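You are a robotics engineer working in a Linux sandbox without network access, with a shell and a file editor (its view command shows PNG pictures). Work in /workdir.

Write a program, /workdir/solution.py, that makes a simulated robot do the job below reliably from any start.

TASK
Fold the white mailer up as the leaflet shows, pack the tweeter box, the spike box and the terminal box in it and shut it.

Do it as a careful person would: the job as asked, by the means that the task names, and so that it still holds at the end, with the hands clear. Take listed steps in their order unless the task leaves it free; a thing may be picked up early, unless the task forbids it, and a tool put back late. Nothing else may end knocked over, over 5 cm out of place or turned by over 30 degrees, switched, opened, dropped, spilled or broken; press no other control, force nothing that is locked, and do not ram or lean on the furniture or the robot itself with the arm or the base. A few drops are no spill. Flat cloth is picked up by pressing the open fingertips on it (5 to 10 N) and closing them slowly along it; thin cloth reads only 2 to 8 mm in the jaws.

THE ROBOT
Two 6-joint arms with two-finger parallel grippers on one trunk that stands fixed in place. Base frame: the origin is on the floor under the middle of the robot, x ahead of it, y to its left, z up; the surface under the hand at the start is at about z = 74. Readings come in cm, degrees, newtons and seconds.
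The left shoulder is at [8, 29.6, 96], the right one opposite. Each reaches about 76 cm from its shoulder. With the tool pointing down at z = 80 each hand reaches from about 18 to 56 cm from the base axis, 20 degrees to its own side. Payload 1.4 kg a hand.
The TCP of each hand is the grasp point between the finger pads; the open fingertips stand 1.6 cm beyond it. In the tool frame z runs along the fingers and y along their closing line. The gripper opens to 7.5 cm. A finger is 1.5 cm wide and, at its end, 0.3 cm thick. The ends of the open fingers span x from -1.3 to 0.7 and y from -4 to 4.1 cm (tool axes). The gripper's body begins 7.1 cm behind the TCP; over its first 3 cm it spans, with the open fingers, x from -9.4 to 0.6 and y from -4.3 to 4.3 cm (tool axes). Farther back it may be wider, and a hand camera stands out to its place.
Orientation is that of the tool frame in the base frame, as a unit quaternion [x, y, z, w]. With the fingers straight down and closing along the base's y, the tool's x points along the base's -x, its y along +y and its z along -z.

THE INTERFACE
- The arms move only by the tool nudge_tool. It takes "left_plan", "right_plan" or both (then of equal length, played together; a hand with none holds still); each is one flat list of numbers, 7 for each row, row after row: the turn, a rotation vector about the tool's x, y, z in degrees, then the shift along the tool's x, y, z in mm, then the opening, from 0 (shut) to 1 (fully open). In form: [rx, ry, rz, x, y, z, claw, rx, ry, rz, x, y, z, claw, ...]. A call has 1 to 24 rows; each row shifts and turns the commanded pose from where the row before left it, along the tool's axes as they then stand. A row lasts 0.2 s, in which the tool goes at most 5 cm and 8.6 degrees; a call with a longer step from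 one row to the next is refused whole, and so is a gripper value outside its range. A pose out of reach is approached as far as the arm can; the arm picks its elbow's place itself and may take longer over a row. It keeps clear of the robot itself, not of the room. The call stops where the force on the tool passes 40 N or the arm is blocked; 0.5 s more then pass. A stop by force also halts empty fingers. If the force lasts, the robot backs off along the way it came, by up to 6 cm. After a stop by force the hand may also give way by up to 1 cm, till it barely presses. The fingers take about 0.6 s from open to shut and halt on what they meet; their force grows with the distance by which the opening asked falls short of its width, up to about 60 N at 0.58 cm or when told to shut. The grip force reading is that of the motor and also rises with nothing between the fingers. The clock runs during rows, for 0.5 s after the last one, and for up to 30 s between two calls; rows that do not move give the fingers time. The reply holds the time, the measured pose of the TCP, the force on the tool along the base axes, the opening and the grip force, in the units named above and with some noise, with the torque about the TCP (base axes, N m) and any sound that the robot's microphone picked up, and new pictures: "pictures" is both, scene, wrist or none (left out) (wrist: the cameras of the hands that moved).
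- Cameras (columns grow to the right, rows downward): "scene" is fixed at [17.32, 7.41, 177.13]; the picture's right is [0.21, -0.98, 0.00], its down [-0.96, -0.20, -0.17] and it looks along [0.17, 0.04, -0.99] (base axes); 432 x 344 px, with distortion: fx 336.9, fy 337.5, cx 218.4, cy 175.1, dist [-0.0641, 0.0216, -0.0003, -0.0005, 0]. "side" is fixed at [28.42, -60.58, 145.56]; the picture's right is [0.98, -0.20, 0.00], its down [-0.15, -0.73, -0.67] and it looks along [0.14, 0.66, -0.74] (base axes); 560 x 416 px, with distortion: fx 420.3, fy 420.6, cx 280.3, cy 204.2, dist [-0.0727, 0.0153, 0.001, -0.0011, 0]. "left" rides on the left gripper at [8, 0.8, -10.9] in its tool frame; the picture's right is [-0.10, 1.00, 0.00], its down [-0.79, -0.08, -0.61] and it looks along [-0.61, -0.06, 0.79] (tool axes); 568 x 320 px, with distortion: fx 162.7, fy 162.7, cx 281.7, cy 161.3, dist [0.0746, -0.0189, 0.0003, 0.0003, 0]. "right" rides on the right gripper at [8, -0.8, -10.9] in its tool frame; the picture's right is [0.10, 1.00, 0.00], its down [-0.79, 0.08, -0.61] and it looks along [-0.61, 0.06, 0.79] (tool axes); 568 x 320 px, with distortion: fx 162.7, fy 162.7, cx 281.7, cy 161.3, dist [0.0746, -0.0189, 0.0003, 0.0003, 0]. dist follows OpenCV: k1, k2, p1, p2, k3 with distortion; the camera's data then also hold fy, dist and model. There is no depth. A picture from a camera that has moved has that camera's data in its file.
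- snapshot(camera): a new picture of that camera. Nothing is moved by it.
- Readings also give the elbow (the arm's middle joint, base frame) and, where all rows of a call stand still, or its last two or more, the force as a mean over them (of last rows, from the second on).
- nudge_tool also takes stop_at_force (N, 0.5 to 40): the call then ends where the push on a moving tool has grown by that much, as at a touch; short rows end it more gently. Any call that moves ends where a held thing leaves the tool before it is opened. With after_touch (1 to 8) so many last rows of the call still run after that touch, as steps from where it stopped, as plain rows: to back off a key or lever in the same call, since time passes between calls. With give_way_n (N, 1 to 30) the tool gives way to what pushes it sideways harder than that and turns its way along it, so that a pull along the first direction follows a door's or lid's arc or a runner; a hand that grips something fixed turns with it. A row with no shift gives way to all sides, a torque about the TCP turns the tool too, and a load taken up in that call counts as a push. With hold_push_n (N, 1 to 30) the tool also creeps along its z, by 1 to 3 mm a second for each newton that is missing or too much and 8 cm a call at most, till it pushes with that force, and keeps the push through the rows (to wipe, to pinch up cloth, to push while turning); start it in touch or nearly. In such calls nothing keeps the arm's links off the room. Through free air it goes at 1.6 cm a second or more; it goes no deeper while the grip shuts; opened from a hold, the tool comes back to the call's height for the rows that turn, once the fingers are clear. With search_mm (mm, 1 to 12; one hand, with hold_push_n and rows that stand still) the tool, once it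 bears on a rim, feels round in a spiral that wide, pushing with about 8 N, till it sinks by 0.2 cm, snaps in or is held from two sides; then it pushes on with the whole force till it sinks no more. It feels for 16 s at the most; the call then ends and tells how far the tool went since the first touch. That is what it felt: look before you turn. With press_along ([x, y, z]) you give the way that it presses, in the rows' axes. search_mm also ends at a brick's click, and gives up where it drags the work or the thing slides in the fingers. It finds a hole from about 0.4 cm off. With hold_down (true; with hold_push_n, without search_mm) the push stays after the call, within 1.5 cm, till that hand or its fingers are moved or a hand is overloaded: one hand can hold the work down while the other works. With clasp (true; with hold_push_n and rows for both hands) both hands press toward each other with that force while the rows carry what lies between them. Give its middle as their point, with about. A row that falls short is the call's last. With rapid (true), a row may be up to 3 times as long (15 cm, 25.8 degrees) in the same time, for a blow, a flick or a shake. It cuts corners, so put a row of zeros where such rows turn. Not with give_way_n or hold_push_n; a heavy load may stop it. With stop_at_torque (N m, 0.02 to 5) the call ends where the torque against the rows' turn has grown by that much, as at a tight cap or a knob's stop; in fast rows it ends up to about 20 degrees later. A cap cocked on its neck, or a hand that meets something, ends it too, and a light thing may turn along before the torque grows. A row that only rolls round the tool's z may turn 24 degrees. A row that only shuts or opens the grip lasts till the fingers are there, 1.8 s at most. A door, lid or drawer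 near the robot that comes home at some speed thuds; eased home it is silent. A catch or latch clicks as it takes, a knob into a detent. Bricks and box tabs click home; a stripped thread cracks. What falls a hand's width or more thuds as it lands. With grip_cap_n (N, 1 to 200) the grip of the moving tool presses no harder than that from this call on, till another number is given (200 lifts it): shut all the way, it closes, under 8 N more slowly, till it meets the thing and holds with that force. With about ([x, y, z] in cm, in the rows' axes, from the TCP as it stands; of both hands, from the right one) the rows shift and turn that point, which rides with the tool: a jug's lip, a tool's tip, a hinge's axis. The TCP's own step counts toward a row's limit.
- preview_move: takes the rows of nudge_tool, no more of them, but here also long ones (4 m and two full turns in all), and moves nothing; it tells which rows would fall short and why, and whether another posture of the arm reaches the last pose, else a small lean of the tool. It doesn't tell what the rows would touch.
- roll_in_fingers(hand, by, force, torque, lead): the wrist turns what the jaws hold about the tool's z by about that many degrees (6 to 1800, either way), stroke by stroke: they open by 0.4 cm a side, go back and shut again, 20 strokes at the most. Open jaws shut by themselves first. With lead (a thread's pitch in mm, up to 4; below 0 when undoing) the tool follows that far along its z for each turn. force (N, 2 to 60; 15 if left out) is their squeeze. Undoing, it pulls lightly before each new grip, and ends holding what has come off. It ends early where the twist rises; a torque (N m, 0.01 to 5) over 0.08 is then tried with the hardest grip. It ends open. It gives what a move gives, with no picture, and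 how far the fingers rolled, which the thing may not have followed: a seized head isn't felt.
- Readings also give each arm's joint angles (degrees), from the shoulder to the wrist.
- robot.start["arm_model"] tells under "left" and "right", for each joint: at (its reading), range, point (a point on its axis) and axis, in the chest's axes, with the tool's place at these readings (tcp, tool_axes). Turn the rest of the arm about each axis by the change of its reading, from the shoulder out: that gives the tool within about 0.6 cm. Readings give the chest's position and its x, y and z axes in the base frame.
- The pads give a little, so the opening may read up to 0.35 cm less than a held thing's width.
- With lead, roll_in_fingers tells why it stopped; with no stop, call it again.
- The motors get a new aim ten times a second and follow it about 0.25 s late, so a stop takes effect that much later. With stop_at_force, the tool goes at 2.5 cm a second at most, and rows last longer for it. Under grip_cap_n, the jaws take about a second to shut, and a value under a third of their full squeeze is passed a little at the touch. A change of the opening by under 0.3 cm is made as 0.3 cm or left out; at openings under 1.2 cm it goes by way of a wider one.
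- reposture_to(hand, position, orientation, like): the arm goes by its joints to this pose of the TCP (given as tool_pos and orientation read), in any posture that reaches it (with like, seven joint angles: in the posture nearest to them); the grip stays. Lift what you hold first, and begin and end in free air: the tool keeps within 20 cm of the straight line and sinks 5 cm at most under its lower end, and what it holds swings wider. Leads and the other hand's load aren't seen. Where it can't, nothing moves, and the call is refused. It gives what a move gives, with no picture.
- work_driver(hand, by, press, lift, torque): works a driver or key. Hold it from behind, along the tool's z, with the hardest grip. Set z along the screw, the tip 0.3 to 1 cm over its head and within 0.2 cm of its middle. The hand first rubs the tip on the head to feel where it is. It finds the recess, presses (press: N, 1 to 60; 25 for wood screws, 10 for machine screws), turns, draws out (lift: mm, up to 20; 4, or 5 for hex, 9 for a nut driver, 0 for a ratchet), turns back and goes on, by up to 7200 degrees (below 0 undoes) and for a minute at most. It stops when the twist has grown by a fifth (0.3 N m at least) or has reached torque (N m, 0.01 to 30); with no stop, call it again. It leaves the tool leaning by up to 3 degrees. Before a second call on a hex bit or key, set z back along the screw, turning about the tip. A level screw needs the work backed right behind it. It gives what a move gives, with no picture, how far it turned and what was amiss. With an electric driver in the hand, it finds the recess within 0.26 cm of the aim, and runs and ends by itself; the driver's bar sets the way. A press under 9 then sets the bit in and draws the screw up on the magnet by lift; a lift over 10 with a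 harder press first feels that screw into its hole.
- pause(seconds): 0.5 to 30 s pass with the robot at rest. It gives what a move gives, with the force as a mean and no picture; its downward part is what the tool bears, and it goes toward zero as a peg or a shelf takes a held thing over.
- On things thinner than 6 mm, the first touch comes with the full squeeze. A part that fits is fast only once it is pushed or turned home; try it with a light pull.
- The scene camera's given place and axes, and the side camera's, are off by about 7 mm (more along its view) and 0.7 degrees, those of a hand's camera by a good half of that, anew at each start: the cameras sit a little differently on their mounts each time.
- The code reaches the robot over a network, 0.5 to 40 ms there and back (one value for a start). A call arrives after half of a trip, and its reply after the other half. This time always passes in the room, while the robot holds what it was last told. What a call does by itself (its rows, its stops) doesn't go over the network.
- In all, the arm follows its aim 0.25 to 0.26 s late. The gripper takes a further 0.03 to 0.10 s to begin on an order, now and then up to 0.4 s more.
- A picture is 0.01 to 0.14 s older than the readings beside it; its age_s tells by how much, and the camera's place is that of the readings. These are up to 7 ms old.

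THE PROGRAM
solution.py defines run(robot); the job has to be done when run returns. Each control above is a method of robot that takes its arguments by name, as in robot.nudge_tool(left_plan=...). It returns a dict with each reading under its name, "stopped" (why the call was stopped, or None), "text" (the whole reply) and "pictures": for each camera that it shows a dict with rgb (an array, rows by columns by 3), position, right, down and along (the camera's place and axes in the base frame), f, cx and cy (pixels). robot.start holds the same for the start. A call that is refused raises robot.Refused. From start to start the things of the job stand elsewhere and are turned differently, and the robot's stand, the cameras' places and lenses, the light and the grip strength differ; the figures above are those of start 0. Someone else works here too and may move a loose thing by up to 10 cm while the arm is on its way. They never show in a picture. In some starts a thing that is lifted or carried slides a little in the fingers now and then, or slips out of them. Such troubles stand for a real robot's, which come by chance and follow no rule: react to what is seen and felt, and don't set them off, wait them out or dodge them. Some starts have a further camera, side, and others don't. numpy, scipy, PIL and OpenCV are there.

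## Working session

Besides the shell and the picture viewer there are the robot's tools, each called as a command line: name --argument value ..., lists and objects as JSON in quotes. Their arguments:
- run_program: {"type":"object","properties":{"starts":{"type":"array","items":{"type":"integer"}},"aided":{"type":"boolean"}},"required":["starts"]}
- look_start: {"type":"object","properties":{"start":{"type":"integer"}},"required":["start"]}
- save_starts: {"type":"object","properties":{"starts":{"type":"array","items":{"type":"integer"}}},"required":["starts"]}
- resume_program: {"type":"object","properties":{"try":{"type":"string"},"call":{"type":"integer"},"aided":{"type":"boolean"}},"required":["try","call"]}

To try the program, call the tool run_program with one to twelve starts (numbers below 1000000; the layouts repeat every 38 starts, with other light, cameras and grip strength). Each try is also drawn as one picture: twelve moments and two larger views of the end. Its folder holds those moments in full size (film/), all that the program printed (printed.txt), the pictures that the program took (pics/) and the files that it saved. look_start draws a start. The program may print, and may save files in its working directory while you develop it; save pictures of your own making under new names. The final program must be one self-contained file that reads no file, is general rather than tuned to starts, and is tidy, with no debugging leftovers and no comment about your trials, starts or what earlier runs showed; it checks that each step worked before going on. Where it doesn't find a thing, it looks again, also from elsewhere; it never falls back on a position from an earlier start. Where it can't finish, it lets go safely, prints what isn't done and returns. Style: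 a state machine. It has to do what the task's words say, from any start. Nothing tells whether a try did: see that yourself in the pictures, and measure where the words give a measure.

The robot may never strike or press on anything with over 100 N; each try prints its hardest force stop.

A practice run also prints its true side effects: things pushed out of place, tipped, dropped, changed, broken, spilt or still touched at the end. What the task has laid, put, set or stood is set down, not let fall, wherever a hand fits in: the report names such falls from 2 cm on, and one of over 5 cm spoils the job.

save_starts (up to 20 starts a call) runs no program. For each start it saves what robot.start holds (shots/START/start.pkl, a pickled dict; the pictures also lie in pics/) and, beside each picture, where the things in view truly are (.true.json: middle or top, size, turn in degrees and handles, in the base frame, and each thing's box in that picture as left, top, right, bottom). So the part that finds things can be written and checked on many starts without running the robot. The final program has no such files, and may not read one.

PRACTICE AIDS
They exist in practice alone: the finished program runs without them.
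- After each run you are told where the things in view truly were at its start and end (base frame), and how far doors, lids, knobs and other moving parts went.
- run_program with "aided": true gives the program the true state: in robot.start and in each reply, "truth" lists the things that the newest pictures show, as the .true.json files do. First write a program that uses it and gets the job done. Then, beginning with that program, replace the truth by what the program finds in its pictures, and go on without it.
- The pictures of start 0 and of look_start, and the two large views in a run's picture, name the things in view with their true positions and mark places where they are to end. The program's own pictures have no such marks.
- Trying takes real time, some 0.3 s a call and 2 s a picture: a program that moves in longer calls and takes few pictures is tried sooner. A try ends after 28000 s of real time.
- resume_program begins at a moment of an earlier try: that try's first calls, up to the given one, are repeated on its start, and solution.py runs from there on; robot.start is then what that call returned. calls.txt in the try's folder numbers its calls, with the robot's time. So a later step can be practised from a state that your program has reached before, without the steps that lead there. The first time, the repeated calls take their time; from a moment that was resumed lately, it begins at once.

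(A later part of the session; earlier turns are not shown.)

run_program --starts '[70,72,73,74,75,39,42,43,45,47,54,65]' --aided true

```text
start 70: the program ran to its end; ended at 938 s after 550 calls; force stops 0; side effects: none; picture: runs/129_start70/film.png
truly, at the start (base frame, cm): white mailer middle [39.4, 1.1, 74.1], turned -132.0 degrees; tweeter box middle [49.8, 31.8, 74.9], turned -29.0 degrees; white mailer inside top [39.7, 0.8, 74.3], turned -132.0 degrees; spike box middle [38.2, -29.0, 74.8], turned -127.0 degrees; terminal box middle [24.4, -41.7, 74.8], turned 110.0 degrees; white mailer front wall middle [32.4, 7.5, 74.1], turned to 0.0 degrees (shut 90.0, open 0.0); white mailer right front ear middle [23.9, -1.9, 74.1], turned to -0.0 degrees (shut 90.0, open 0.0); white mailer left front ear middle [41.0, 16.8, 74.1], turned to -0.0 degrees (shut 90.0, open 0.0); white mailer right inner wall middle [24.7, -15.1, 74.1], turned to 0.0 degrees (shut 90.0, open 0.0); white mailer right back ear middle [37.9, -14.6, 74.1], turned to 0.0 degrees (shut 90.0, open 0.0); white mailer right wall top middle [27.3, -12.2, 74.1], turned to 0.0 degrees (shut 90.0, open 0.0); white mailer right outer wall middle [30.0, -9.3, 74.1], turned to -0.0 degrees (shut 90.0, open 0.0); white mailer left outer wall middle [48.8, 11.4, 74.1], turned to -0.0 degrees (shut 90.0, open 0.0); white mailer right lid wing middle [45.4, -20.5, 74.1], turned to 0.0 degrees (shut 90.0, open 0.0); white mailer back wall middle [46.5, -5.4, 74.1], turned to -0.0 degrees (shut 90.0, open 0.0); white mailer left wall top middle [51.5, 14.4, 74.1], turned to 0.0 degrees (shut 90.0, open 0.0)
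truly, at the end (base frame, cm): white mailer middle [39.7, 0.2, 74.1], turned -89.0 degrees; tweeter box middle [40.0, 0.6, 75.2], turned 91.0 degrees; white mailer inside top [40.1, 0.3, 74.3], turned -89.0 degrees; spike box middle [40.0, 6.1, 75.1], turned 180.0 degrees; terminal box middle [40.1, -5.3, 75.1], turned -179.0 degrees; white mailer right wall top middle [39.9, -9.8, 81.5], turned to 78.7 degrees (shut 90.0, open 0.0); white mailer left wall top middle [39.5, 10.3, 81.5], turned to 79.2 degrees (shut 90.0, open 0.0); white mailer right front ear middle [36.6, -9.8, 77.7], turned to 89.5 degrees (shut 90.0, open 0.0); white mailer right outer wall middle [39.9, -10.1, 77.8], turned to 89.7 degrees (shut 90.0, open 0.0); white mailer left front ear middle [36.2, 10.2, 77.7], turned to 89.5 degrees (shut 90.0, open 0.0); white mailer left outer wall middle [39.5, 10.6, 77.8], turned to 89.7 degrees (shut 90.0, open 0.0); white mailer right inner wall middle [39.9, -9.4, 78.0], turned to 100.6 degrees (shut 90.0, open 0.0); white mailer right lid wing middle [40.0, -8.8, 78.5], turned to 93.5 degrees (shut 90.0, open 0.0); white mailer left inner wall middle [39.5, 9.9, 78.0], turned to 100.1 degrees (shut 90.0, open 0.0); white mailer left lid wing middle [39.7, 9.4, 78.5], turned to 91.5 degrees (shut 90.0, open 0.0); white mailer right back ear middle [43.1, -9.7, 77.6], turned to 89.5 degrees (shut 90.0, open 0.0)
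truly, parts that move: white mailer front wall turns from 90 (shut) to 0 (open) degrees: 0 at the start, 0 to 148.1 on the way, 89.4 at the end; white mailer right front ear turns from 90 (shut) to 0 (open) degrees: -0 at the start, -30.8 to 151.7 on the way, 89.5 at the end; white mailer left front ear turns from 90 (shut) to 0 (open) degrees: -0 at the start, -30.8 to 157.7 on the way, 89.5 at the end; white mailer right inner wall turns from 90 (shut) to 0 (open) degrees: 0 at the start, 0 to 129.5 on the way, 100.6 at the end; white mailer right back ear turns from 90 (shut) to 0 (open) degrees: 0 at the start, -73.2 to 161.7 on the way, 89.5 at the end; white mailer right wall top turns from 90 (shut) to 0 (open) degrees: 0 at the start, -0.6 to 81.1 on the way, 78.7 at the end; white mailer right outer wall turns from 90 (shut) to 0 (open) degrees: -0 at the start, -0.1 to 90.4 on the way, 89.7 at the end; white mailer left outer wall turns from 90 (shut) to 0 (open) degrees: -0 at the start, -0.1 to 90.4 on the way, 89.7 at the end
DONE

start 72: the program ran to its end; ended at 909 s after 539 calls; force stops 0; side effects: none; picture: runs/129_start72/film.png
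truly, at the start (base frame, cm): white mailer middle [45.3, -4.0, 74.1], turned -113.0 degrees; tweeter box middle [42.3, 24.1, 74.9], turned 70.0 degrees; white mailer inside top [45.6, -4.1, 74.3], turned -113.0 degrees; spike box middle [57.1, -36.5, 74.8], turned -53.0 degrees; terminal box middle [45.7, -34.5, 74.8], turned 25.0 degrees; white mailer front wall middle [36.5, -0.3, 74.1], turned to 0.0 degrees (shut 90.0, open 0.0); red lead middle [46.4, -68.0, 74.3]; white mailer left front ear middle [41.4, 11.3, 74.1], turned to -0.0 degrees (shut 90.0, open 0.0); white mailer right front ear middle [31.7, -12.1, 74.1], turned to -0.0 degrees (shut 90.0, open 0.0); white mailer left outer wall middle [50.6, 8.9, 74.1], turned to -0.0 degrees (shut 90.0, open 0.0); white mailer right outer wall middle [39.9, -16.9, 74.1], turned to -0.0 degrees (shut 90.0, open 0.0); white mailer left wall top middle [52.1, 12.6, 74.1], turned to 0.0 degrees (shut 90.0, open 0.0); white mailer right wall top middle [38.4, -20.6, 74.1], turned to 0.0 degrees (shut 90.0, open 0.0); red plug middle [58.8, -65.6, 74.7], turned -90.0 degrees; white mailer left inner wall middle [53.6, 16.2, 74.1], turned to 0.0 degrees (shut 90.0, open 0.0); white mailer back wall middle [54.1, -7.7, 74.1], turned to -0.0 degrees (shut 90.0, open 0.0)
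truly, at the end (base frame, cm): white mailer middle [41.9, 0.1, 74.1], turned -89.0 degrees; tweeter box middle [42.3, 0.4, 75.2], turned -180.0 degrees; white mailer inside top [42.3, 0.1, 74.3], turned -89.0 degrees; spike box middle [42.1, 6.0, 75.1], turned 0.0 degrees; terminal box middle [41.7, -5.6, 75.1], turned 2.0 degrees; white mailer right lid wing middle [43.0, -8.9, 85.5], turned to 93.5 degrees (shut 90.0, open 0.0); white mailer left lid wing middle [42.7, 9.2, 85.5], turned to 92.2 degrees (shut 90.0, open 0.0); white mailer right wall top middle [42.1, -10.0, 81.5], turned to 80.5 degrees (shut 90.0, open 0.0); white mailer left wall top middle [41.7, 10.1, 81.5], turned to 84.9 degrees (shut 90.0, open 0.0); white mailer right front ear middle [38.8, -10.0, 77.7], turned to 89.5 degrees (shut 90.0, open 0.0); white mailer left front ear middle [38.4, 10.0, 77.7], turned to 89.5 degrees (shut 90.0, open 0.0); white mailer right outer wall middle [42.1, -10.3, 77.8], turned to 89.7 degrees (shut 90.0, open 0.0); white mailer left outer wall middle [41.7, 10.4, 77.8], turned to 89.6 degrees (shut 90.0, open 0.0); white mailer right inner wall middle [42.1, -9.6, 78.0], turned to 98.9 degrees (shut 90.0, open 0.0); white mailer left inner wall middle [41.7, 9.7, 77.9], turned to 94.5 degrees (shut 90.0, open 0.0); white mailer right back ear middle [45.3, -9.9, 77.7], turned to 89.5 degrees (shut 90.0, open 0.0)
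truly, parts that move: white mailer front wall turns from 90 (shut) to 0 (open) degrees: 0 at the start, 0 to 148 on the way, 89.6 at the end; white mailer left front ear turns from 90 (shut) to 0 (open) degrees: -0 at the start, -30.4 to 152.1 on the way, 89.5 at the end; white mailer right front ear turns from 90 (shut) to 0 (open) degrees: -0 at the start, -30.4 to 154.7 on the way, 89.5 at the end; white mailer left outer wall turns from 90 (shut) to 0 (open) degrees: -0 at the start, -9.2 to 90.4 on the way, 89.6 at the end; white mailer right outer wall turns from 90 (shut) to 0 (open) degrees: -0 at the start, -0 to 90.4 on the way, 89.7 at the end; white mailer left wall top turns from 90 (shut) to 0 (open) degrees: 0 at the start, -0.4 to 86.5 on the way, 84.9 at the end; white mailer right wall top turns from 90 (shut) to 0 (open) degrees: 0 at the start, -0.7 to 82.2 on the way, 80.5 at the end; white mailer left inner wall turns from 90 (shut) to 0 (open) degrees: 0 at the start, -0.1 to 131.7 on the way, 94.5 at the end
GIVE UP the tuck has come down outside the front wall

start 73: the program ran to its end; ended at 975 s after 1071 calls; force stops 0; side effects: none; picture: runs/129_start73/film.png
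truly, at the start (base frame, cm): white mailer middle [30.0, 2.5, 74.1], turned -98.0 degrees; tweeter box middle [36.4, 40.1, 74.9], turned 35.0 degrees; white mailer inside top [30.4, 2.4, 74.3], turned -98.0 degrees; spike box middle [21.3, -26.9, 74.8], turned 122.0 degrees; terminal box middle [33.4, -39.1, 74.8], turned -33.0 degrees; white mailer left outer wall middle [32.0, 16.3, 74.1], turned to -0.0 degrees (shut 90.0, open 0.0); white mailer back wall middle [39.5, 1.1, 74.1], turned to -0.0 degrees (shut 90.0, open 0.0); white mailer left back ear middle [41.1, 13.7, 74.1], turned to 0.0 degrees (shut 90.0, open 0.0); white mailer right back ear middle [37.5, -11.4, 74.1], turned to 0.0 degrees (shut 90.0, open 0.0); white mailer right inner wall middle [26.9, -19.2, 74.1], turned to 0.0 degrees (shut 90.0, open 0.0); white mailer left wall top middle [32.5, 20.3, 74.1], turned to 0.0 degrees (shut 90.0, open 0.0); white mailer front wall middle [20.5, 3.8, 74.1], turned to 0.0 degrees (shut 90.0, open 0.0); white mailer left front ear middle [22.4, 16.3, 74.1], turned to -0.0 degrees (shut 90.0, open 0.0); white mailer right wall top middle [27.4, -15.3, 74.1], turned to 0.0 degrees (shut 90.0, open 0.0); white mailer right lid wing middle [47.0, -12.0, 74.1], turned to 0.0 degrees (shut 90.0, open 0.0); white mailer right outer wall middle [28.0, -11.4, 74.1], turned to -0.0 degrees (shut 90.0, open 0.0)
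truly, at the end (base frame, cm): white mailer middle [40.1, 0.3, 74.1], turned -90.0 degrees; tweeter box middle [40.7, 0.7, 75.2], turned 89.0 degrees; white mailer inside top [40.5, 0.3, 74.3], turned -90.0 degrees; spike box middle [40.7, 6.3, 75.1], turned 178.0 degrees; terminal box middle [40.4, -5.4, 75.1], turned 1.0 degrees; white mailer right lid wing middle [40.4, -8.8, 84.6], turned to 91.3 degrees (shut 90.0, open 0.0); white mailer left lid wing middle [40.4, 9.5, 84.6], turned to 91.3 degrees (shut 90.0, open 0.0); white mailer left wall top middle [40.1, 10.4, 81.5], turned to 78.9 degrees (shut 90.0, open 0.0); white mailer right wall top middle [40.1, -9.7, 81.5], turned to 87.6 degrees (shut 90.0, open 0.0); white mailer left front ear middle [36.8, 10.3, 77.7], turned to 89.5 degrees (shut 90.0, open 0.0); white mailer left outer wall middle [40.1, 10.7, 77.8], turned to 89.7 degrees (shut 90.0, open 0.0); white mailer right outer wall middle [40.1, -10.0, 77.8], turned to 89.6 degrees (shut 90.0, open 0.0); white mailer left inner wall middle [40.1, 10.0, 78.0], turned to 100.5 degrees (shut 90.0, open 0.0); white mailer right inner wall middle [40.1, -9.3, 77.9], turned to 91.8 degrees (shut 90.0, open 0.0); white mailer right back ear middle [43.3, -9.7, 77.6], turned to 89.5 degrees (shut 90.0, open 0.0); white mailer left back ear middle [43.3, 10.3, 77.6], turned to 89.5 degrees (shut 90.0, open 0.0)
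truly, parts that move: white mailer left outer wall turns from 90 (shut) to 0 (open) degrees: -0 at the start, -0.1 to 90.4 on the way, 89.7 at the end; white mailer back wall turns from 90 (shut) to 0 (open) degrees: -0 at the start, -0 to 160.1 on the way, 90.4 at the end; white mailer left back ear turns from 90 (shut) to 0 (open) degrees: 0 at the start, -73.7 to 156 on the way, 89.5 at the end; white mailer right back ear turns from 90 (shut) to 0 (open) degrees: 0 at the start, -73.7 to 157.9 on the way, 89.5 at the end; white mailer right inner wall turns from 90 (shut) to 0 (open) degrees: 0 at the start, 0 to 123.3 on the way, 91.8 at the end; white mailer left wall top turns from 90 (shut) to 0 (open) degrees: 0 at the start, -0.6 to 81.3 on the way, 78.9 at the end; white mailer front wall turns from 90 (shut) to 0 (open) degrees: 0 at the start, 0 to 147.5 on the way, 89.5 at the end; white mailer left front ear turns from 90 (shut) to 0 (open) degrees: -0 at the start, -28.2 to 154.4 on the way, 89.5 at the end
GIVE UP the tuck has come down outside the front wall

start 74: the program ran to its end; ended at 888 s after 547 calls; force stops 0; side effects: none; picture: runs/129_start74/film.png
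truly, at the start (base frame, cm): white mailer middle [32.7, 0.8, 74.1], turned -125.0 degrees; tweeter box middle [40.5, 32.5, 74.9], turned -81.0 degrees; white mailer inside top [33.0, 0.6, 74.3], turned -125.0 degrees; spike box middle [24.0, -31.1, 74.8], turned -56.0 degrees; terminal box middle [59.3, -38.6, 74.8], turned -37.0 degrees; white mailer left front ear middle [32.3, 16.6, 74.1], turned to -0.0 degrees (shut 90.0, open 0.0); white mailer front wall middle [24.9, 6.3, 74.1], turned to 0.0 degrees (shut 90.0, open 0.0); white mailer left outer wall middle [40.8, 12.3, 74.1], turned to -0.0 degrees (shut 90.0, open 0.0); white mailer right lid wing middle [41.4, -19.8, 74.1], turned to 0.0 degrees (shut 90.0, open 0.0); white mailer right back ear middle [33.2, -14.9, 74.1], turned to 0.0 degrees (shut 90.0, open 0.0); white mailer left wall top middle [43.0, 15.5, 74.1], turned to 0.0 degrees (shut 90.0, open 0.0); white mailer left back ear middle [47.7, 5.8, 74.1], turned to 0.0 degrees (shut 90.0, open 0.0); white mailer left inner wall middle [45.3, 18.7, 74.1], turned to 0.0 degrees (shut 90.0, open 0.0); white mailer back wall middle [40.6, -4.7, 74.1], turned to -0.0 degrees (shut 90.0, open 0.0); white mailer right inner wall middle [20.1, -17.1, 74.1], turned to 0.0 degrees (shut 90.0, open 0.0); white mailer right wall top middle [22.4, -13.9, 74.1], turned to 0.0 degrees (shut 90.0, open 0.0)
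truly, at the end (base frame, cm): white mailer left wall top middle [39.6, 10.7, 81.5], turned to 83.6 degrees (shut 90.0, open 0.0); white mailer right wall top middle [39.7, -9.4, 81.5], turned to 77.2 degrees (shut 90.0, open 0.0); white mailer left outer wall middle [39.6, 11.0, 77.8], turned to 89.7 degrees (shut 90.0, open 0.0); white mailer left inner wall middle [39.6, 10.3, 77.9], turned to 95.8 degrees (shut 90.0, open 0.0); white mailer left lid wing middle [39.8, 9.7, 78.5], turned to 93.4 degrees (shut 90.0, open 0.0); white mailer right outer wall middle [39.7, -9.7, 77.8], turned to 89.8 degrees (shut 90.0, open 0.0); white mailer right inner wall middle [39.7, -9.0, 78.0], turned to 102.1 degrees (shut 90.0, open 0.0); white mailer lid middle [39.7, 0.7, 81.2], turned to 91.3 degrees (shut 90.0, open 0.0); white mailer front wall middle [33.7, 0.6, 77.8], turned to 89.3 degrees (shut 90.0, open 0.0); white mailer back wall middle [45.5, 0.7, 77.8], turned to 91.0 degrees (shut 90.0, open 0.0); red plug middle [43.8, -60.6, 74.7], turned -90.0 degrees; red lead middle [31.4, -63.0, 74.3]; red plug middle [43.8, -65.4, 74.7], turned -90.0 degrees
truly, parts that move: white mailer left front ear turns from 90 (shut) to 0 (open) degrees: -0 at the start, -36.4 to 153.6 on the way, 89.5 at the end; white mailer front wall turns from 90 (shut) to 0 (open) degrees: 0 at the start, 0 to 149.5 on the way, 89.3 at the end; white mailer left outer wall turns from 90 (shut) to 0 (open) degrees: -0 at the start, -0.1 to 90.4 on the way, 89.7 at the end; white mailer right lid wing turns from 90 (shut) to 0 (open) degrees: 0 at the start, 0 to 167 on the way, 92.4 at the end; white mailer right back ear turns from 90 (shut) to 0 (open) degrees: 0 at the start, -72.7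 to 157.5 on the way, 89.5 at the end; white mailer left wall top turns from 90 (shut) to 0 (open) degrees: 0 at the start, -0.5 to 85.2 on the way, 83.6 at the end; white mailer left back ear turns from 90 (shut) to 0 (open) degrees: 0 at the start, -72.7 to 151.8 on the way, 89.5 at the end; white mailer left inner wall turns from 90 (shut) to 0 (open) degrees: 0 at the start, -0.1 to 131.7 on the way, 95.8 at the end
DONE

start 75: the program ran to its end; ended at 893 s after 548 calls; force stops 0; side effects: none; picture: runs/129_start75/film.png
truly, at the start (base frame, cm): white mailer middle [35.4, 7.8, 74.1], turned -59.0 degrees; tweeter box middle [50.4, 45.3, 74.9], turned -126.0 degrees; white mailer inside top [35.8, 8.0, 74.3], turned -59.0 degrees; spike box middle [43.3, -29.7, 74.8], turned -66.0 degrees; terminal box middle [58.5, -11.6, 74.8], turned -157.0 degrees; white mailer right front ear middle [33.8, -7.9, 74.1], turned to -0.0 degrees (shut 90.0, open 0.0); white mailer right outer wall middle [42.6, -4.3, 74.1], turned to -0.0 degrees (shut 90.0, open 0.0); white mailer right wall top middle [44.6, -7.7, 74.1], turned to 0.0 degrees (shut 90.0, open 0.0); white mailer front wall middle [27.2, 2.9, 74.1], turned to -0.0 degrees (shut 90.0, open 0.0); white mailer right inner wall middle [46.6, -11.1, 74.1], turned to 0.0 degrees (shut 90.0, open 0.0); white mailer left outer wall middle [28.3, 19.8, 74.1], turned to -0.0 degrees (shut 90.0, open 0.0); white mailer left front ear middle [20.9, 13.8, 74.1], turned to -0.0 degrees (shut 90.0, open 0.0); white mailer left wall top middle [26.2, 23.2, 74.1], turned to 0.0 degrees (shut 90.0, open 0.0); white mailer left back ear middle [37.1, 23.4, 74.1], turned to 0.0 degrees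 (shut 90.0, open 0.0); white mailer left inner wall middle [24.2, 26.6, 74.1], turned to 0.0 degrees (shut 90.0, open 0.0); white mailer right back ear middle [50.0, 1.7, 74.1], turned to 0.0 degrees (shut 90.0, open 0.0)
truly, at the end (base frame, cm): white mailer middle [39.1, -0.3, 74.1], turned -89.0 degrees; white mailer right wall top middle [39.4, -10.4, 81.5], turned to 81.3 degrees (shut 90.0, open 0.0); white mailer left wall top middle [38.9, 9.7, 81.5], turned to 78.9 degrees (shut 90.0, open 0.0); white mailer right outer wall middle [39.4, -10.7, 77.8], turned to 89.7 degrees (shut 90.0, open 0.0); white mailer right inner wall middle [39.4, -10.0, 78.0], turned to 98.1 degrees (shut 90.0, open 0.0); white mailer right lid wing middle [39.5, -9.3, 78.5], turned to 94.4 degrees (shut 90.0, open 0.0); white mailer left outer wall middle [38.9, 10.0, 77.8], turned to 89.7 degrees (shut 90.0, open 0.0); white mailer left inner wall middle [38.9, 9.3, 78.0], turned to 100.5 degrees (shut 90.0, open 0.0); white mailer left lid wing middle [39.1, 8.7, 78.5], turned to 93.2 degrees (shut 90.0, open 0.0); white mailer lid middle [39.2, -0.3, 81.2], turned to 91.3 degrees (shut 90.0, open 0.0); white mailer front wall middle [33.2, -0.5, 77.8], turned to 89.3 degrees (shut 90.0, open 0.0); white mailer tuck flap middle [33.5, -0.5, 77.7], turned to 88.3 degrees (shut 90.0, open 0.0); white mailer back wall middle [45.0, -0.2, 77.8], turned to 91.0 degrees (shut 90.0, open 0.0); red lead middle [36.4, -58.0, 74.3]; red plug middle [48.9, -55.5, 74.7], turned -90.0 degrees; red plug middle [48.9, -60.3, 74.7], turned -90.0 degrees
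truly, parts that move: white mailer right front ear turns from 90 (shut) to 0 (open) degrees: -0 at the start, -31.9 to 157.1 on the way, 89.5 at the end; white mailer right outer wall turns from 90 (shut) to 0 (open) degrees: -0 at the start, -0 to 90.4 on the way, 89.7 at the end; white mailer right wall top turns from 90 (shut) to 0 (open) degrees: 0 at the start, -0.7 to 83.2 on the way, 81.3 at the end; white mailer front wall turns from 90 (shut) to 0 (open) degrees: -0 at the start, -0 to 148.3 on the way, 89.3 at the end; white mailer right inner wall turns from 90 (shut) to 0 (open) degrees: 0 at the start, 0 to 130.8 on the way, 98.1 at the end; white mailer left outer wall turns from 90 (shut) to 0 (open) degrees: -0 at the start, -0 to 90.4 on the way, 89.7 at the end; white mailer left front ear turns from 90 (shut) to 0 (open) degrees: -0 at the start, -31.9 to 157.7 on the way, 89.5 at the end; white mailer left wall top turns from 90 (shut) to 0 (open) degrees: 0 at the start, -0.8 to 80.7 on the way, 78.9 at the end
DONE

start 39: the program ran to its end; ended at 884 s after 523 calls; force stops 0; side effects: none; picture: runs/129_start39/film.png
truly, at the start (base frame, cm): white mailer middle [36.3, -1.8, 74.1], turned -86.0 degrees; tweeter box middle [46.8, 42.8, 74.9], turned 3.0 degrees; white mailer inside top [36.7, -1.8, 74.3], turned -86.0 degrees; spike box middle [57.8, -23.3, 74.8], turned -118.0 degrees; terminal box middle [32.7, -35.9, 74.8], turned 98.0 degrees; white mailer right outer wall middle [37.3, -15.8, 74.1], turned to -0.0 degrees (shut 90.0, open 0.0); white mailer right wall top middle [37.6, -19.7, 74.1], turned to 0.0 degrees (shut 90.0, open 0.0); white mailer left outer wall middle [35.3, 12.2, 74.1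], turned to -0.0 degrees (shut 90.0, open 0.0); white mailer right inner wall middle [37.9, -23.6, 74.1], turned to 0.0 degrees (shut 90.0, open 0.0); white mailer left front ear middle [26.0, 10.1, 74.1], turned to -0.0 degrees (shut 90.0, open 0.0); white mailer right front ear middle [27.8, -15.1, 74.1], turned to -0.0 degrees (shut 90.0, open 0.0); white mailer left wall top middle [35.0, 16.1, 74.1], turned to 0.0 degrees (shut 90.0, open 0.0); white mailer left inner wall middle [34.7, 20.1, 74.1], turned to 0.0 degrees (shut 90.0, open 0.0); white mailer left back ear middle [44.8, 11.5, 74.1], turned to 0.0 degrees (shut 90.0, open 0.0); white mailer right back ear middle [46.6, -13.7, 74.1], turned to 0.0 degrees (shut 90.0, open 0.0); white mailer front wall middle [26.8, -2.5, 74.1], turned to -0.0 degrees (shut 90.0, open 0.0)
truly, at the end (base frame, cm): white mailer middle [40.0, -0.5, 74.1], turned -91.0 degrees; tweeter box middle [40.4, -0.3, 75.2], turned 89.0 degrees; white mailer inside top [40.4, -0.5, 74.3], turned -91.0 degrees; spike box middle [40.6, 5.3, 75.1], turned 178.0 degrees; terminal box middle [40.1, -6.2, 75.1], turned -179.0 degrees; white mailer right wall top middle [39.8, -10.5, 81.5], turned to 79.5 degrees (shut 90.0, open 0.0); white mailer left wall top middle [40.1, 9.5, 81.5], turned to 84.0 degrees (shut 90.0, open 0.0); white mailer right outer wall middle [39.8, -10.9, 77.8], turned to 89.7 degrees (shut 90.0, open 0.0); white mailer right front ear middle [36.5, -10.5, 77.7], turned to 89.5 degrees (shut 90.0, open 0.0); white mailer left outer wall middle [40.1, 9.8, 77.8], turned to 89.7 degrees (shut 90.0, open 0.0); white mailer right inner wall middle [39.8, -10.1, 78.0], turned to 99.9 degrees (shut 90.0, open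 0.0); white mailer left inner wall middle [40.1, 9.1, 77.9], turned to 95.4 degrees (shut 90.0, open 0.0); white mailer right lid wing middle [40.0, -9.6, 78.5], turned to 92.7 degrees (shut 90.0, open 0.0); white mailer left lid wing middle [40.2, 8.6, 78.5], turned to 92.8 degrees (shut 90.0, open 0.0); white mailer right back ear middle [43.0, -10.6, 77.6], turned to 89.5 degrees (shut 90.0, open 0.0); white mailer left back ear middle [43.3, 9.5, 77.6], turned to 89.5 degrees (shut 90.0, open 0.0)
truly, parts that move: white mailer right outer wall turns from 90 (shut) to 0 (open) degrees: -0 at the start, -0 to 90.4 on the way, 89.7 at the end; white mailer right wall top turns from 90 (shut) to 0 (open) degrees: 0 at the start, -0.7 to 81.3 on the way, 79.5 at the end; white mailer left outer wall turns from 90 (shut) to 0 (open) degrees: -0 at the start, -0.1 to 90.4 on the way, 89.7 at the end; white mailer right inner wall turns from 90 (shut) to 0 (open) degrees: 0 at the start, 0 to 129.7 on the way, 99.9 at the end; white mailer left front ear turns from 90 (shut) to 0 (open) degrees: -0 at the start, -27.9 to 153.6 on the way, 89.5 at the end; white mailer right front ear turns from 90 (shut) to 0 (open) degrees: -0 at the start, -27.9 to 156.4 on the way, 89.5 at the end; white mailer left wall top turns from 90 (shut) to 0 (open) degrees: 0 at the start, -0.6 to 85.6 on the way, 84 at the end; white mailer left inner wall turns from 90 (shut) to 0 (open) degrees: 0 at the start, 0 to 131.3 on the way, 95.4 at the end
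DONE

start 42: the program ran to its end; ended at 899 s after 578 calls; force stops 0; side effects: none; picture: runs/129_start42/film.png
truly, at the start (base frame, cm): white mailer middle [30.3, 17.3, 74.1], turned -65.0 degrees; tweeter box middle [23.2, 47.1, 74.9], turned 83.0 degrees; white mailer inside top [30.7, 17.5, 74.3], turned -65.0 degrees; spike box middle [35.1, -18.5, 74.8], turned -5.0 degrees; terminal box middle [23.1, -18.0, 74.8], turned 125.0 degrees; white mailer left back ear middle [33.6, 32.8, 74.1], turned to 0.0 degrees (shut 90.0, open 0.0); white mailer left lid wing middle [42.5, 36.1, 74.1], turned to 0.0 degrees (shut 90.0, open 0.0); white mailer right front ear middle [27.1, 1.9, 74.1], turned to -0.0 degrees (shut 90.0, open 0.0); white mailer left outer wall middle [24.5, 30.1, 74.1], turned to -0.0 degrees (shut 90.0, open 0.0); white mailer back wall middle [39.0, 21.3, 74.1], turned to -0.0 degrees (shut 90.0, open 0.0); white mailer left wall top middle [22.8, 33.7, 74.1], turned to 0.0 degrees (shut 90.0, open 0.0); white mailer lid middle [47.5, 25.3, 74.1], turned to -0.0 degrees (shut 90.0, open 0.0); white mailer left inner wall middle [21.1, 37.2, 74.1], turned to 0.0 degrees (shut 90.0, open 0.0); white mailer right wall top middle [37.8, 1.0, 74.1], turned to 0.0 degrees (shut 90.0, open 0.0); white mailer right inner wall middle [39.5, -2.6, 74.1], turned to 0.0 degrees (shut 90.0, open 0.0); white mailer right outer wall middle [36.2, 4.6, 74.1], turned to -0.0 degrees (shut 90.0, open 0.0)
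truly, at the end (base frame, cm): white mailer middle [41.0, 1.0, 74.1], turned -88.0 degrees; tweeter box middle [41.3, 1.2, 75.2], turned 2.0 degrees; white mailer inside top [41.4, 1.0, 74.3], turned -88.0 degrees; spike box middle [41.3, 6.8, 75.1], turned 1.0 degrees; terminal box middle [41.4, -4.6, 75.1], turned -177.0 degrees; white mailer left lid wing middle [41.2, 10.1, 84.9], turned to 92.2 degrees (shut 90.0, open 0.0); white mailer left wall top middle [40.7, 11.0, 81.5], turned to 79.2 degrees (shut 90.0, open 0.0); white mailer right lid wing middle [41.8, -8.1, 84.9], turned to 92.6 degrees (shut 90.0, open 0.0); white mailer right wall top middle [41.3, -9.0, 81.5], turned to 86.4 degrees (shut 90.0, open 0.0); white mailer left front ear middle [37.4, 10.9, 77.7], turned to 89.5 degrees (shut 90.0, open 0.0); white mailer left outer wall middle [40.7, 11.3, 77.8], turned to 89.7 degrees (shut 90.0, open 0.0); white mailer left inner wall middle [40.7, 10.6, 78.0], turned to 100.2 degrees (shut 90.0, open 0.0); red plug middle [38.9, -45.5, 74.7], turned -90.0 degrees; white mailer left back ear middle [43.9, 11.1, 77.6], turned to 89.5 degrees (shut 90.0, open 0.0); white mailer right front ear middle [38.0, -9.1, 77.7], turned to 89.5 degrees (shut 90.0, open 0.0); white mailer right outer wall middle [41.3, -9.4, 77.8], turned to 89.6 degrees (shut 90.0, open 0.0)
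truly, parts that move: white mailer left back ear turns from 90 (shut) to 0 (open) degrees: 0 at the start, -73.9 to 154 on the way, 89.5 at the end; white mailer left lid wing turns from 90 (shut) to 0 (open) degrees: 0 at the start, 0 to 167.2 on the way, 92.2 at the end; white mailer right front ear turns from 90 (shut) to 0 (open) degrees: -0 at the start, -47.8 to 160.6 on the way, 89.5 at the end; white mailer left outer wall turns from 90 (shut) to 0 (open) degrees: -0 at the start, -0.1 to 90.4 on the way, 89.7 at the end; white mailer back wall turns from 90 (shut) to 0 (open) degrees: -0 at the start, -0 to 160.1 on the way, 90.4 at the end; white mailer left wall top turns from 90 (shut) to 0 (open) degrees: 0 at the start, -0.7 to 80.8 on the way, 79.2 at the end; white mailer lid turns from 90 (shut) to 0 (open) degrees: -0 at the start, -43.2 to 61.7 on the way, 31.7 at the end; white mailer left inner wall turns from 90 (shut) to 0 (open) degrees: 0 at the start, 0 to 131.7 on the way, 100.2 at the end
GIVE UP the tuck has come down outside the front wall

start 43: the program ran to its end; ended at 893 s after 533 calls; force stops 0; side effects: none; picture: runs/129_start43/film.png
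truly, at the start (base frame, cm): white mailer middle [39.4, 8.3, 74.1], turned -120.0 degrees; tweeter box middle [52.8, 38.5, 74.9], turned 130.0 degrees; white mailer inside top [39.8, 8.1, 74.3], turned -120.0 degrees; spike box middle [28.3, -18.0, 74.8], turned -36.0 degrees; terminal box middle [48.0, -29.3, 74.8], turned -24.0 degrees; white mailer left front ear middle [37.7, 24.0, 74.1], turned to -0.0 degrees (shut 90.0, open 0.0); white mailer front wall middle [31.2, 13.1, 74.1], turned to -0.0 degrees (shut 90.0, open 0.0); white mailer right inner wall middle [28.3, -10.6, 74.1], turned to 0.0 degrees (shut 90.0, open 0.0); white mailer right back ear middle [41.2, -7.4, 74.1], turned to 0.0 degrees (shut 90.0, open 0.0); white mailer right wall top middle [30.3, -7.2, 74.1], turned to 0.0 degrees (shut 90.0, open 0.0); white mailer left outer wall middle [46.6, 20.4, 74.1], turned to -0.0 degrees (shut 90.0, open 0.0); white mailer right outer wall middle [32.3, -3.8, 74.1], turned to -0.0 degrees (shut 90.0, open 0.0); white mailer right lid wing middle [49.7, -11.6, 74.1], turned to 0.0 degrees (shut 90.0, open 0.0); white mailer left wall top middle [48.6, 23.8, 74.1], turned to 0.0 degrees (shut 90.0, open 0.0); white mailer left inner wall middle [50.6, 27.2, 74.1], turned to 0.0 degrees (shut 90.0, open 0.0); white mailer right front ear middle [24.9, 2.2, 74.1], turned to -0.0 degrees (shut 90.0, open 0.0)
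truly, at the end (base frame, cm): white mailer middle [41.2, 0.4, 74.1], turned -90.0 degrees; tweeter box middle [41.8, 0.6, 75.2], turned 180.0 degrees; white mailer inside top [41.6, 0.4, 74.3], turned -90.0 degrees; spike box middle [41.7, 6.3, 75.1], turned 0.0 degrees; terminal box middle [41.0, -5.3, 75.1], turned 1.0 degrees; white mailer left wall top middle [41.1, 10.4, 81.5], turned to 81.0 degrees (shut 90.0, open 0.0); white mailer left lid wing middle [40.6, 9.5, 82.5], turned to 93.4 degrees (shut 90.0, open 0.0); white mailer right wall top middle [41.3, -9.6, 81.5], turned to 80.1 degrees (shut 90.0, open 0.0); white mailer right lid wing middle [40.8, -8.7, 82.5], turned to 92.3 degrees (shut 90.0, open 0.0); white mailer left front ear middle [37.9, 10.4, 77.6], turned to 89.5 degrees (shut 90.0, open 0.0); white mailer left outer wall middle [41.1, 10.8, 77.8], turned to 89.7 degrees (shut 90.0, open 0.0); white mailer right front ear middle [38.1, -9.6, 77.6], turned to 89.5 degrees (shut 90.0, open 0.0); white mailer right outer wall middle [41.3, -9.9, 77.8], turned to 89.7 degrees (shut 90.0, open 0.0); white mailer left inner wall middle [41.1, 10.1, 78.0], turned to 98.3 degrees (shut 90.0, open 0.0); white mailer right inner wall middle [41.3, -9.2, 78.0], turned to 99.2 degrees (shut 90.0, open 0.0); white mailer left back ear middle [44.3, 10.5, 77.6], turned to 89.5 degrees (shut 90.0, open 0.0)
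truly, parts that move: white mailer left front ear turns from 90 (shut) to 0 (open) degrees: -0 at the start, -68.1 to 158.7 on the way, 89.5 at the end; white mailer front wall turns from 90 (shut) to 0 (open) degrees: -0 at the start, -0 to 158.8 on the way, 91 at the end; white mailer right inner wall turns from 90 (shut) to 0 (open) degrees: 0 at the start, 0 to 132 on the way, 99.2 at the end; white mailer right back ear turns from 90 (shut) to 0 (open) degrees: 0 at the start, -74.5 to 160.7 on the way, 89.5 at the end; white mailer right wall top turns from 90 (shut) to 0 (open) degrees: 0 at the start, -0.4 to 81.8 on the way, 80.1 at the end; white mailer left outer wall turns from 90 (shut) to 0 (open) degrees: -0 at the start, -0 to 90.4 on the way, 89.7 at the end; white mailer right outer wall turns from 90 (shut) to 0 (open) degrees: -0 at the start, -0.1 to 90.4 on the way, 89.7 at the end; white mailer right lid wing turns from 90 (shut) to 0 (open) degrees: 0 at the start, 0 to 166.5 on the way, 92.3 at the end
GIVE UP the tuck has come down outside the front wall

start 45: the program ran to its end; ended at 943 s after 585 calls; force stops 0; side effects: none; picture: runs/129_start45/film.png
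truly, at the start (base frame, cm): white mailer middle [30.6, 6.2, 74.1], turned -103.0 degrees; tweeter box middle [30.4, 35.2, 74.9], turned -170.0 degrees; white mailer inside top [31.0, 6.1, 74.3], turned -103.0 degrees; spike box middle [29.9, -34.7, 74.8], turned 53.0 degrees; terminal box middle [44.1, -20.0, 74.8], turned 127.0 degrees; white mailer left outer wall middle [33.9, 19.8, 74.1], turned to -0.0 degrees (shut 90.0, open 0.0); white mailer left back ear middle [42.7, 16.3, 74.1], turned to 0.0 degrees (shut 90.0, open 0.0); white mailer left wall top middle [34.8, 23.7, 74.1], turned to 0.0 degrees (shut 90.0, open 0.0); white mailer left inner wall middle [35.7, 27.5, 74.1], turned to 0.0 degrees (shut 90.0, open 0.0); white mailer right wall top middle [26.5, -11.3, 74.1], turned to 0.0 degrees (shut 90.0, open 0.0); white mailer right inner wall middle [25.6, -15.2, 74.1], turned to 0.0 degrees (shut 90.0, open 0.0); white mailer right outer wall middle [27.4, -7.5, 74.1], turned to -0.0 degrees (shut 90.0, open 0.0); white mailer left front ear middle [24.4, 20.6, 74.1], turned to -0.0 degrees (shut 90.0, open 0.0); white mailer right back ear middle [36.9, -8.3, 74.1], turned to 0.0 degrees (shut 90.0, open 0.0); white mailer back wall middle [39.9, 3.9, 74.1], turned to -0.0 degrees (shut 90.0, open 0.0); white mailer left lid wing middle [51.8, 13.4, 74.1], turned to 0.0 degrees (shut 90.0, open 0.0)
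truly, at the end (base frame, cm): white mailer middle [39.9, -0.1, 74.1], turned -89.0 degrees; tweeter box middle [40.4, 0.3, 75.2], turned 0.0 degrees; white mailer inside top [40.3, -0.1, 74.3], turned -89.0 degrees; spike box middle [40.0, 5.9, 75.1], turned 1.0 degrees; terminal box middle [40.4, -5.6, 75.1], turned -178.0 degrees; white mailer right wall top middle [40.0, -10.1, 81.5], turned to 78.8 degrees (shut 90.0, open 0.0); white mailer left wall top middle [39.8, 9.9, 81.5], turned to 81.6 degrees (shut 90.0, open 0.0); white mailer right front ear middle [36.7, -10.1, 77.7], turned to 89.5 degrees (shut 90.0, open 0.0); white mailer right outer wall middle [40.0, -10.4, 77.8], turned to 89.7 degrees (shut 90.0, open 0.0); white mailer left outer wall middle [39.8, 10.3, 77.8], turned to 89.7 degrees (shut 90.0, open 0.0); white mailer left front ear middle [36.5, 9.9, 77.7], turned to 89.5 degrees (shut 90.0, open 0.0); white mailer right inner wall middle [40.0, -9.7, 78.0], turned to 100.5 degrees (shut 90.0, open 0.0); white mailer right lid wing middle [40.1, -9.2, 78.5], turned to 92.6 degrees (shut 90.0, open 0.0); white mailer left inner wall middle [39.8, 9.6, 78.0], turned to 97.8 degrees (shut 90.0, open 0.0); white mailer left lid wing middle [39.9, 9.0, 78.5], turned to 93.3 degrees (shut 90.0, open 0.0); white mailer right back ear middle [43.2, -10.1, 77.6], turned to 89.6 degrees (shut 90.0, open 0.0)
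truly, parts that move: white mailer left outer wall turns from 90 (shut) to 0 (open) degrees: -0 at the start, -0.1 to 90.4 on the way, 89.7 at the end; white mailer left back ear turns from 90 (shut) to 0 (open) degrees: 0 at the start, -75.2 to 152.5 on the way, 89.5 at the end; white mailer left wall top turns from 90 (shut) to 0 (open) degrees: 0 at the start, -0.6 to 83.1 on the way, 81.6 at the end; white mailer left inner wall turns from 90 (shut) to 0 (open) degrees: 0 at the start, 0 to 131.8 on the way, 97.8 at the end; white mailer right wall top turns from 90 (shut) to 0 (open) degrees: 0 at the start, -0.7 to 81.1 on the way, 78.8 at the end; white mailer right inner wall turns from 90 (shut) to 0 (open) degrees: 0 at the start, 0 to 130.8 on the way, 100.5 at the end; white mailer right outer wall turns from 90 (shut) to 0 (open) degrees: -0 at the start, -0 to 90.4 on the way, 89.7 at the end; white mailer left front ear turns from 90 (shut) to 0 (open) degrees: -0 at the start, -59.2 to 154.8 on the way, 89.5 at the end
DONE

start 47: the program ran to its end; ended at 941 s after 630 calls; force stops 0; side effects: none; picture: runs/129_start47/film.png
truly, at the start (base frame, cm): white mailer middle [36.0, 2.6, 74.1], turned -39.0 degrees; tweeter box middle [31.4, 28.7, 74.9], turned -1.0 degrees; white mailer inside top [36.2, 2.9, 74.3], turned -39.0 degrees; spike box middle [21.2, -17.1, 74.8], turned -139.0 degrees; terminal box middle [35.6, -22.0, 74.8], turned -149.0 degrees; white mailer front wall middle [29.9, -4.8, 74.1], turned to 0.0 degrees (shut 90.0, open 0.0); white mailer right front ear middle [39.8, -12.7, 74.1], turned to -0.0 degrees (shut 90.0, open 0.0); white mailer left back ear middle [32.2, 17.9, 74.1],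 turned to 0.0 degrees (shut 90.0, open 0.0); white mailer left outer wall middle [25.2, 11.5, 74.1], turned to -0.0 degrees (shut 90.0, open 0.0); white mailer right outer wall middle [46.8, -6.3, 74.1], turned to -0.0 degrees (shut 90.0, open 0.0); white mailer left wall top middle [22.1, 14.0, 74.1], turned to 0.0 degrees (shut 90.0, open 0.0); white mailer left inner wall middle [19.1, 16.5, 74.1], turned to 0.0 degrees (shut 90.0, open 0.0); white mailer right wall top middle [49.9, -8.8, 74.1], turned to 0.0 degrees (shut 90.0, open 0.0); white mailer left front ear middle [20.3, 3.4, 74.1], turned to -0.0 degrees (shut 90.0, open 0.0); white mailer left lid wing middle [38.8, 24.8, 74.1], turned to 0.0 degrees (shut 90.0, open 0.0); white mailer back wall middle [42.1, 10.0, 74.1], turned to -0.0 degrees (shut 90.0, open 0.0)
truly, at the end (base frame, cm): white mailer middle [42.7, 0.6, 74.1], turned -87.0 degrees; tweeter box middle [42.6, 1.1, 75.2], turned 92.0 degrees; white mailer inside top [43.1, 0.7, 74.3], turned -87.0 degrees; spike box middle [42.9, 6.8, 75.1], turned -178.0 degrees; terminal box middle [43.4, -4.8, 75.1], turned -176.0 degrees; white mailer left wall top middle [42.1, 10.6, 81.5], turned to 78.2 degrees (shut 90.0, open 0.0); white mailer left lid wing middle [41.7, 9.6, 82.5], turned to 94.3 degrees (shut 90.0, open 0.0); white mailer right wall top middle [43.2, -9.4, 81.5], turned to 78.9 degrees (shut 90.0, open 0.0); white mailer right lid wing middle [42.7, -8.4, 82.5], turned to 92.7 degrees (shut 90.0, open 0.0); white mailer left outer wall middle [42.1, 11.0, 77.8], turned to 89.7 degrees (shut 90.0, open 0.0); white mailer right outer wall middle [43.2, -9.7, 77.8], turned to 89.7 degrees (shut 90.0, open 0.0); red plug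 middle [38.9, -50.5, 74.7], turned -90.0 degrees; white mailer tuck flap middle [35.9, 0.3, 87.3], turned to 48.5 degrees (shut 90.0, open 0.0); white mailer lid middle [43.7, 0.7, 84.8], turned to 53.7 degrees (shut 90.0, open 0.0); red lead middle [26.4, -53.0, 74.3]; red plug middle [38.9, -55.3, 74.7], turned -90.0 degrees
truly, parts that move: white mailer front wall turns from 90 (shut) to 0 (open) degrees: 0 at the start, 0 to 148.1 on the way, 91 at the end; white mailer right front ear turns from 90 (shut) to 0 (open) degrees: -0 at the start, -30.8 to 153.8 on the way, 89.5 at the end; white mailer left back ear turns from 90 (shut) to 0 (open) degrees: 0 at the start, -74.9 to 153.5 on the way, 89.5 at the end; white mailer left outer wall turns from 90 (shut) to 0 (open) degrees: -0 at the start, -0 to 90.4 on the way, 89.7 at the end; white mailer right outer wall turns from 90 (shut) to 0 (open) degrees: -0 at the start, -0.1 to 90.4 on the way, 89.7 at the end; white mailer left wall top turns from 90 (shut) to 0 (open) degrees: 0 at the start, -0.7 to 81.1 on the way, 78.2 at the end; white mailer left inner wall turns from 90 (shut) to 0 (open) degrees: 0 at the start, 0 to 132 on the way, 101.1 at the end; white mailer right wall top turns from 90 (shut) to 0 (open) degrees: 0 at the start, -0.7 to 81.2 on the way, 78.9 at the end
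GIVE UP the tuck has come down outside the front wall

start 54: the program ran to its end; ended at 936 s after 606 calls; force stops 0; side effects: none; picture: runs/129_start54/film.png
truly, at the start (base frame, cm): white mailer middle [38.9, -10.3, 74.1], turned 19.0 degrees; tweeter box middle [27.5, 28.0, 74.9], turned -34.0 degrees; white mailer inside top [38.7, -10.0, 74.3], turned 19.0 degrees; spike box middle [24.5, -36.1, 74.8], turned 51.0 degrees; terminal box middle [36.5, -34.0, 74.8], turned 71.0 degrees; white mailer left lid wing middle [21.4, 3.7, 74.1], turned to 0.0 degrees (shut 90.0, open 0.0); white mailer left front ear middle [30.0, -23.4, 74.1], turned to -0.0 degrees (shut 90.0, open 0.0); white mailer lid middle [32.7, 7.6, 74.1], turned to -0.0 degrees (shut 90.0, open 0.0); white mailer back wall middle [35.7, -1.3, 74.1], turned to -0.0 degrees (shut 90.0, open 0.0); white mailer left back ear middle [23.8, -5.6, 74.1], turned to 0.0 degrees (shut 90.0, open 0.0); white mailer tuck flap middle [29.7, 16.1, 74.1], turned to -0.0 degrees (shut 90.0, open 0.0); white mailer left outer wall middle [25.6, -14.9, 74.1], turned to -0.0 degrees (shut 90.0, open 0.0); white mailer left wall top middle [21.9, -16.2, 74.1], turned to 0.0 degrees (shut 90.0, open 0.0); white mailer left inner wall middle [18.2, -17.5, 74.1], turned to 0.0 degrees (shut 90.0, open 0.0); white mailer front wall middle [42.0, -19.3, 74.1], turned to 0.0 degrees (shut 90.0, open 0.0); white mailer right lid wing middle [43.9, 11.4, 74.1], turned to 0.0 degrees (shut 90.0, open 0.0)
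truly, at the end (base frame, cm): white mailer right wall top middle [39.9, -10.3, 81.5], turned to 78.1 degrees (shut 90.0, open 0.0); white mailer left wall top middle [39.7, 9.7, 81.5], turned to 78.0 degrees (shut 90.0, open 0.0); white mailer right outer wall middle [39.9, -10.6, 77.8], turned to 89.7 degrees (shut 90.0, open 0.0); white mailer right inner wall middle [39.9, -9.9, 78.0], turned to 101.2 degrees (shut 90.0, open 0.0); white mailer left outer wall middle [39.7, 10.1, 77.8], turned to 89.7 degrees (shut 90.0, open 0.0); white mailer left inner wall middle [39.7, 9.3, 78.0], turned to 101.3 degrees (shut 90.0, open 0.0); white mailer left lid wing middle [39.8, 8.8, 78.5], turned to 91.5 degrees (shut 90.0, open 0.0); white mailer lid middle [39.8, -0.3, 81.2], turned to 91.3 degrees (shut 90.0, open 0.0); white mailer front wall middle [33.8, -0.4, 77.8], turned to 89.3 degrees (shut 90.0, open 0.0); white mailer back wall middle [45.6, -0.2, 77.8], turned to 91.0 degrees (shut 90.0, open 0.0); red plug middle [43.9, -60.5, 74.7], turned -90.0 degrees; red lead middle [31.4, -63.0, 74.3]; red plug middle [43.9, -65.3, 74.7], turned -90.0 degrees
truly, parts that move: white mailer left lid wing turns from 90 (shut) to 0 (open) degrees: 0 at the start, 0 to 166.3 on the way, 91.5 at the end; white mailer left front ear turns from 90 (shut) to 0 (open) degrees: -0 at the start, -30.8 to 160.3 on the way, 89.5 at the end; white mailer lid turns from 90 (shut) to 0 (open) degrees: -0 at the start, -42 to 91.3 on the way, 91.3 at the end; white mailer back wall turns from 90 (shut) to 0 (open) degrees: -0 at the start, -0 to 159.5 on the way, 91 at the end; white mailer left back ear turns from 90 (shut) to 0 (open) degrees: 0 at the start, -72 to 154.2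 on the way, 89.5 at the end; white mailer tuck flap turns from 90 (shut) to 0 (open) degrees: -0 at the start, -4.3 to 111.4 on the way, 88.4 at the end; white mailer left outer wall turns from 90 (shut) to 0 (open) degrees: -0 at the start, -0 to 90.4 on the way, 89.7 at the end; white mailer left wall top turns from 90 (shut) to 0 (open) degrees: 0 at the start, -0.7 to 80.1 on the way, 78 at the end
DONE

start 65: the program ran to its end; ended at 930 s after 571 calls; force stops 0; side effects: none; picture: runs/129_start65/film.png
truly, at the start (base frame, cm): white mailer middle [30.1, 6.2, 74.1], turned -99.0 degrees; tweeter box middle [41.8, 37.3, 74.9], turned -43.0 degrees; white mailer inside top [30.5, 6.2, 74.3], turned -99.0 degrees; spike box middle [31.1, -32.8, 74.8], turned -104.0 degrees; terminal box middle [39.9, -20.6, 74.8], turned 5.0 degrees; white mailer right inner wall middle [26.8, -15.4, 74.1], turned to 0.0 degrees (shut 90.0, open 0.0); white mailer right wall top middle [27.4, -11.5, 74.1], turned to 0.0 degrees (shut 90.0, open 0.0); white mailer right back ear middle [37.5, -7.7, 74.1], turned to 0.0 degrees (shut 90.0, open 0.0); white mailer right outer wall middle [28.0, -7.6, 74.1], turned to -0.0 degrees (shut 90.0, open 0.0); white mailer right lid wing middle [47.0, -8.4, 74.1], turned to 0.0 degrees (shut 90.0, open 0.0); white mailer left outer wall middle [32.3, 20.1, 74.1], turned to -0.0 degrees (shut 90.0, open 0.0); white mailer left front ear middle [22.8, 20.2, 74.1], turned to -0.0 degrees (shut 90.0, open 0.0); white mailer left wall top middle [32.9, 24.0, 74.1], turned to 0.0 degrees (shut 90.0, open 0.0); white mailer left back ear middle [41.4, 17.3, 74.1], turned to 0.0 degrees (shut 90.0, open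 0.0); white mailer front wall middle [20.7, 7.7, 74.1], turned to -0.0 degrees (shut 90.0, open 0.0); white mailer back wall middle [39.6, 4.8, 74.1], turned to -0.0 degrees (shut 90.0, open 0.0)
truly, at the end (base frame, cm): white mailer middle [39.6, -0.4, 74.1], turned -90.0 degrees; white mailer left wall top middle [39.6, 9.6, 81.5], turned to 79.0 degrees (shut 90.0, open 0.0); white mailer right wall top middle [39.7, -10.4, 81.5], turned to 79.0 degrees (shut 90.0, open 0.0); white mailer left outer wall middle [39.6, 9.9, 77.8], turned to 89.7 degrees (shut 90.0, open 0.0); white mailer right outer wall middle [39.7, -10.8, 77.8], turned to 89.7 degrees (shut 90.0, open 0.0); white mailer left inner wall middle [39.6, 9.2, 78.0], turned to 100.3 degrees (shut 90.0, open 0.0); white mailer right inner wall middle [39.7, -10.1, 78.0], turned to 100.3 degrees (shut 90.0, open 0.0); white mailer right lid wing middle [39.8, -9.5, 78.5], turned to 93.6 degrees (shut 90.0, open 0.0); white mailer lid middle [39.6, -0.4, 81.2], turned to 91.3 degrees (shut 90.0, open 0.0); white mailer front wall middle [33.7, -0.4, 77.8], turned to 89.3 degrees (shut 90.0, open 0.0); red plug middle [43.8, -55.6, 74.7], turned -90.0 degrees; red lead middle [31.4, -58.0, 74.3]; white mailer back wall middle [45.5, -0.4, 77.8], turned to 91.0 degrees (shut 90.0, open 0.0); red plug middle [43.8, -60.4, 74.7], turned -90.0 degrees; test amplifier middle [58.5, -60.5, 77.7], turned -90.0 degrees
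truly, parts that move: white mailer right inner wall turns from 90 (shut) to 0 (open) degrees: 0 at the start, 0 to 130 on the way, 100.3 at the end; white mailer right wall top turns from 90 (shut) to 0 (open) degrees: 0 at the start, -0.5 to 80.7 on the way, 79 at the end; white mailer right back ear turns from 90 (shut) to 0 (open) degrees: 0 at the start, -72.6 to 157.5 on the way, 89.5 at the end; white mailer right outer wall turns from 90 (shut) to 0 (open) degrees: -0 at the start, -0.1 to 90.4 on the way, 89.7 at the end; white mailer right lid wing turns from 90 (shut) to 0 (open) degrees: 0 at the start, 0 to 169 on the way, 93.6 at the end; white mailer left outer wall turns from 90 (shut) to 0 (open) degrees: -0 at the start, -0.1 to 90.4 on the way, 89.7 at the end; white mailer left front ear turns from 90 (shut) to 0 (open) degrees: -0 at the start, -30.3 to 156 on the way, 89.5 at the end; white mailer left wall top turns from 90 (shut) to 0 (open) degrees: 0 at the start, -0.5 to 80.5 on the way, 79 at the end
DONE
```

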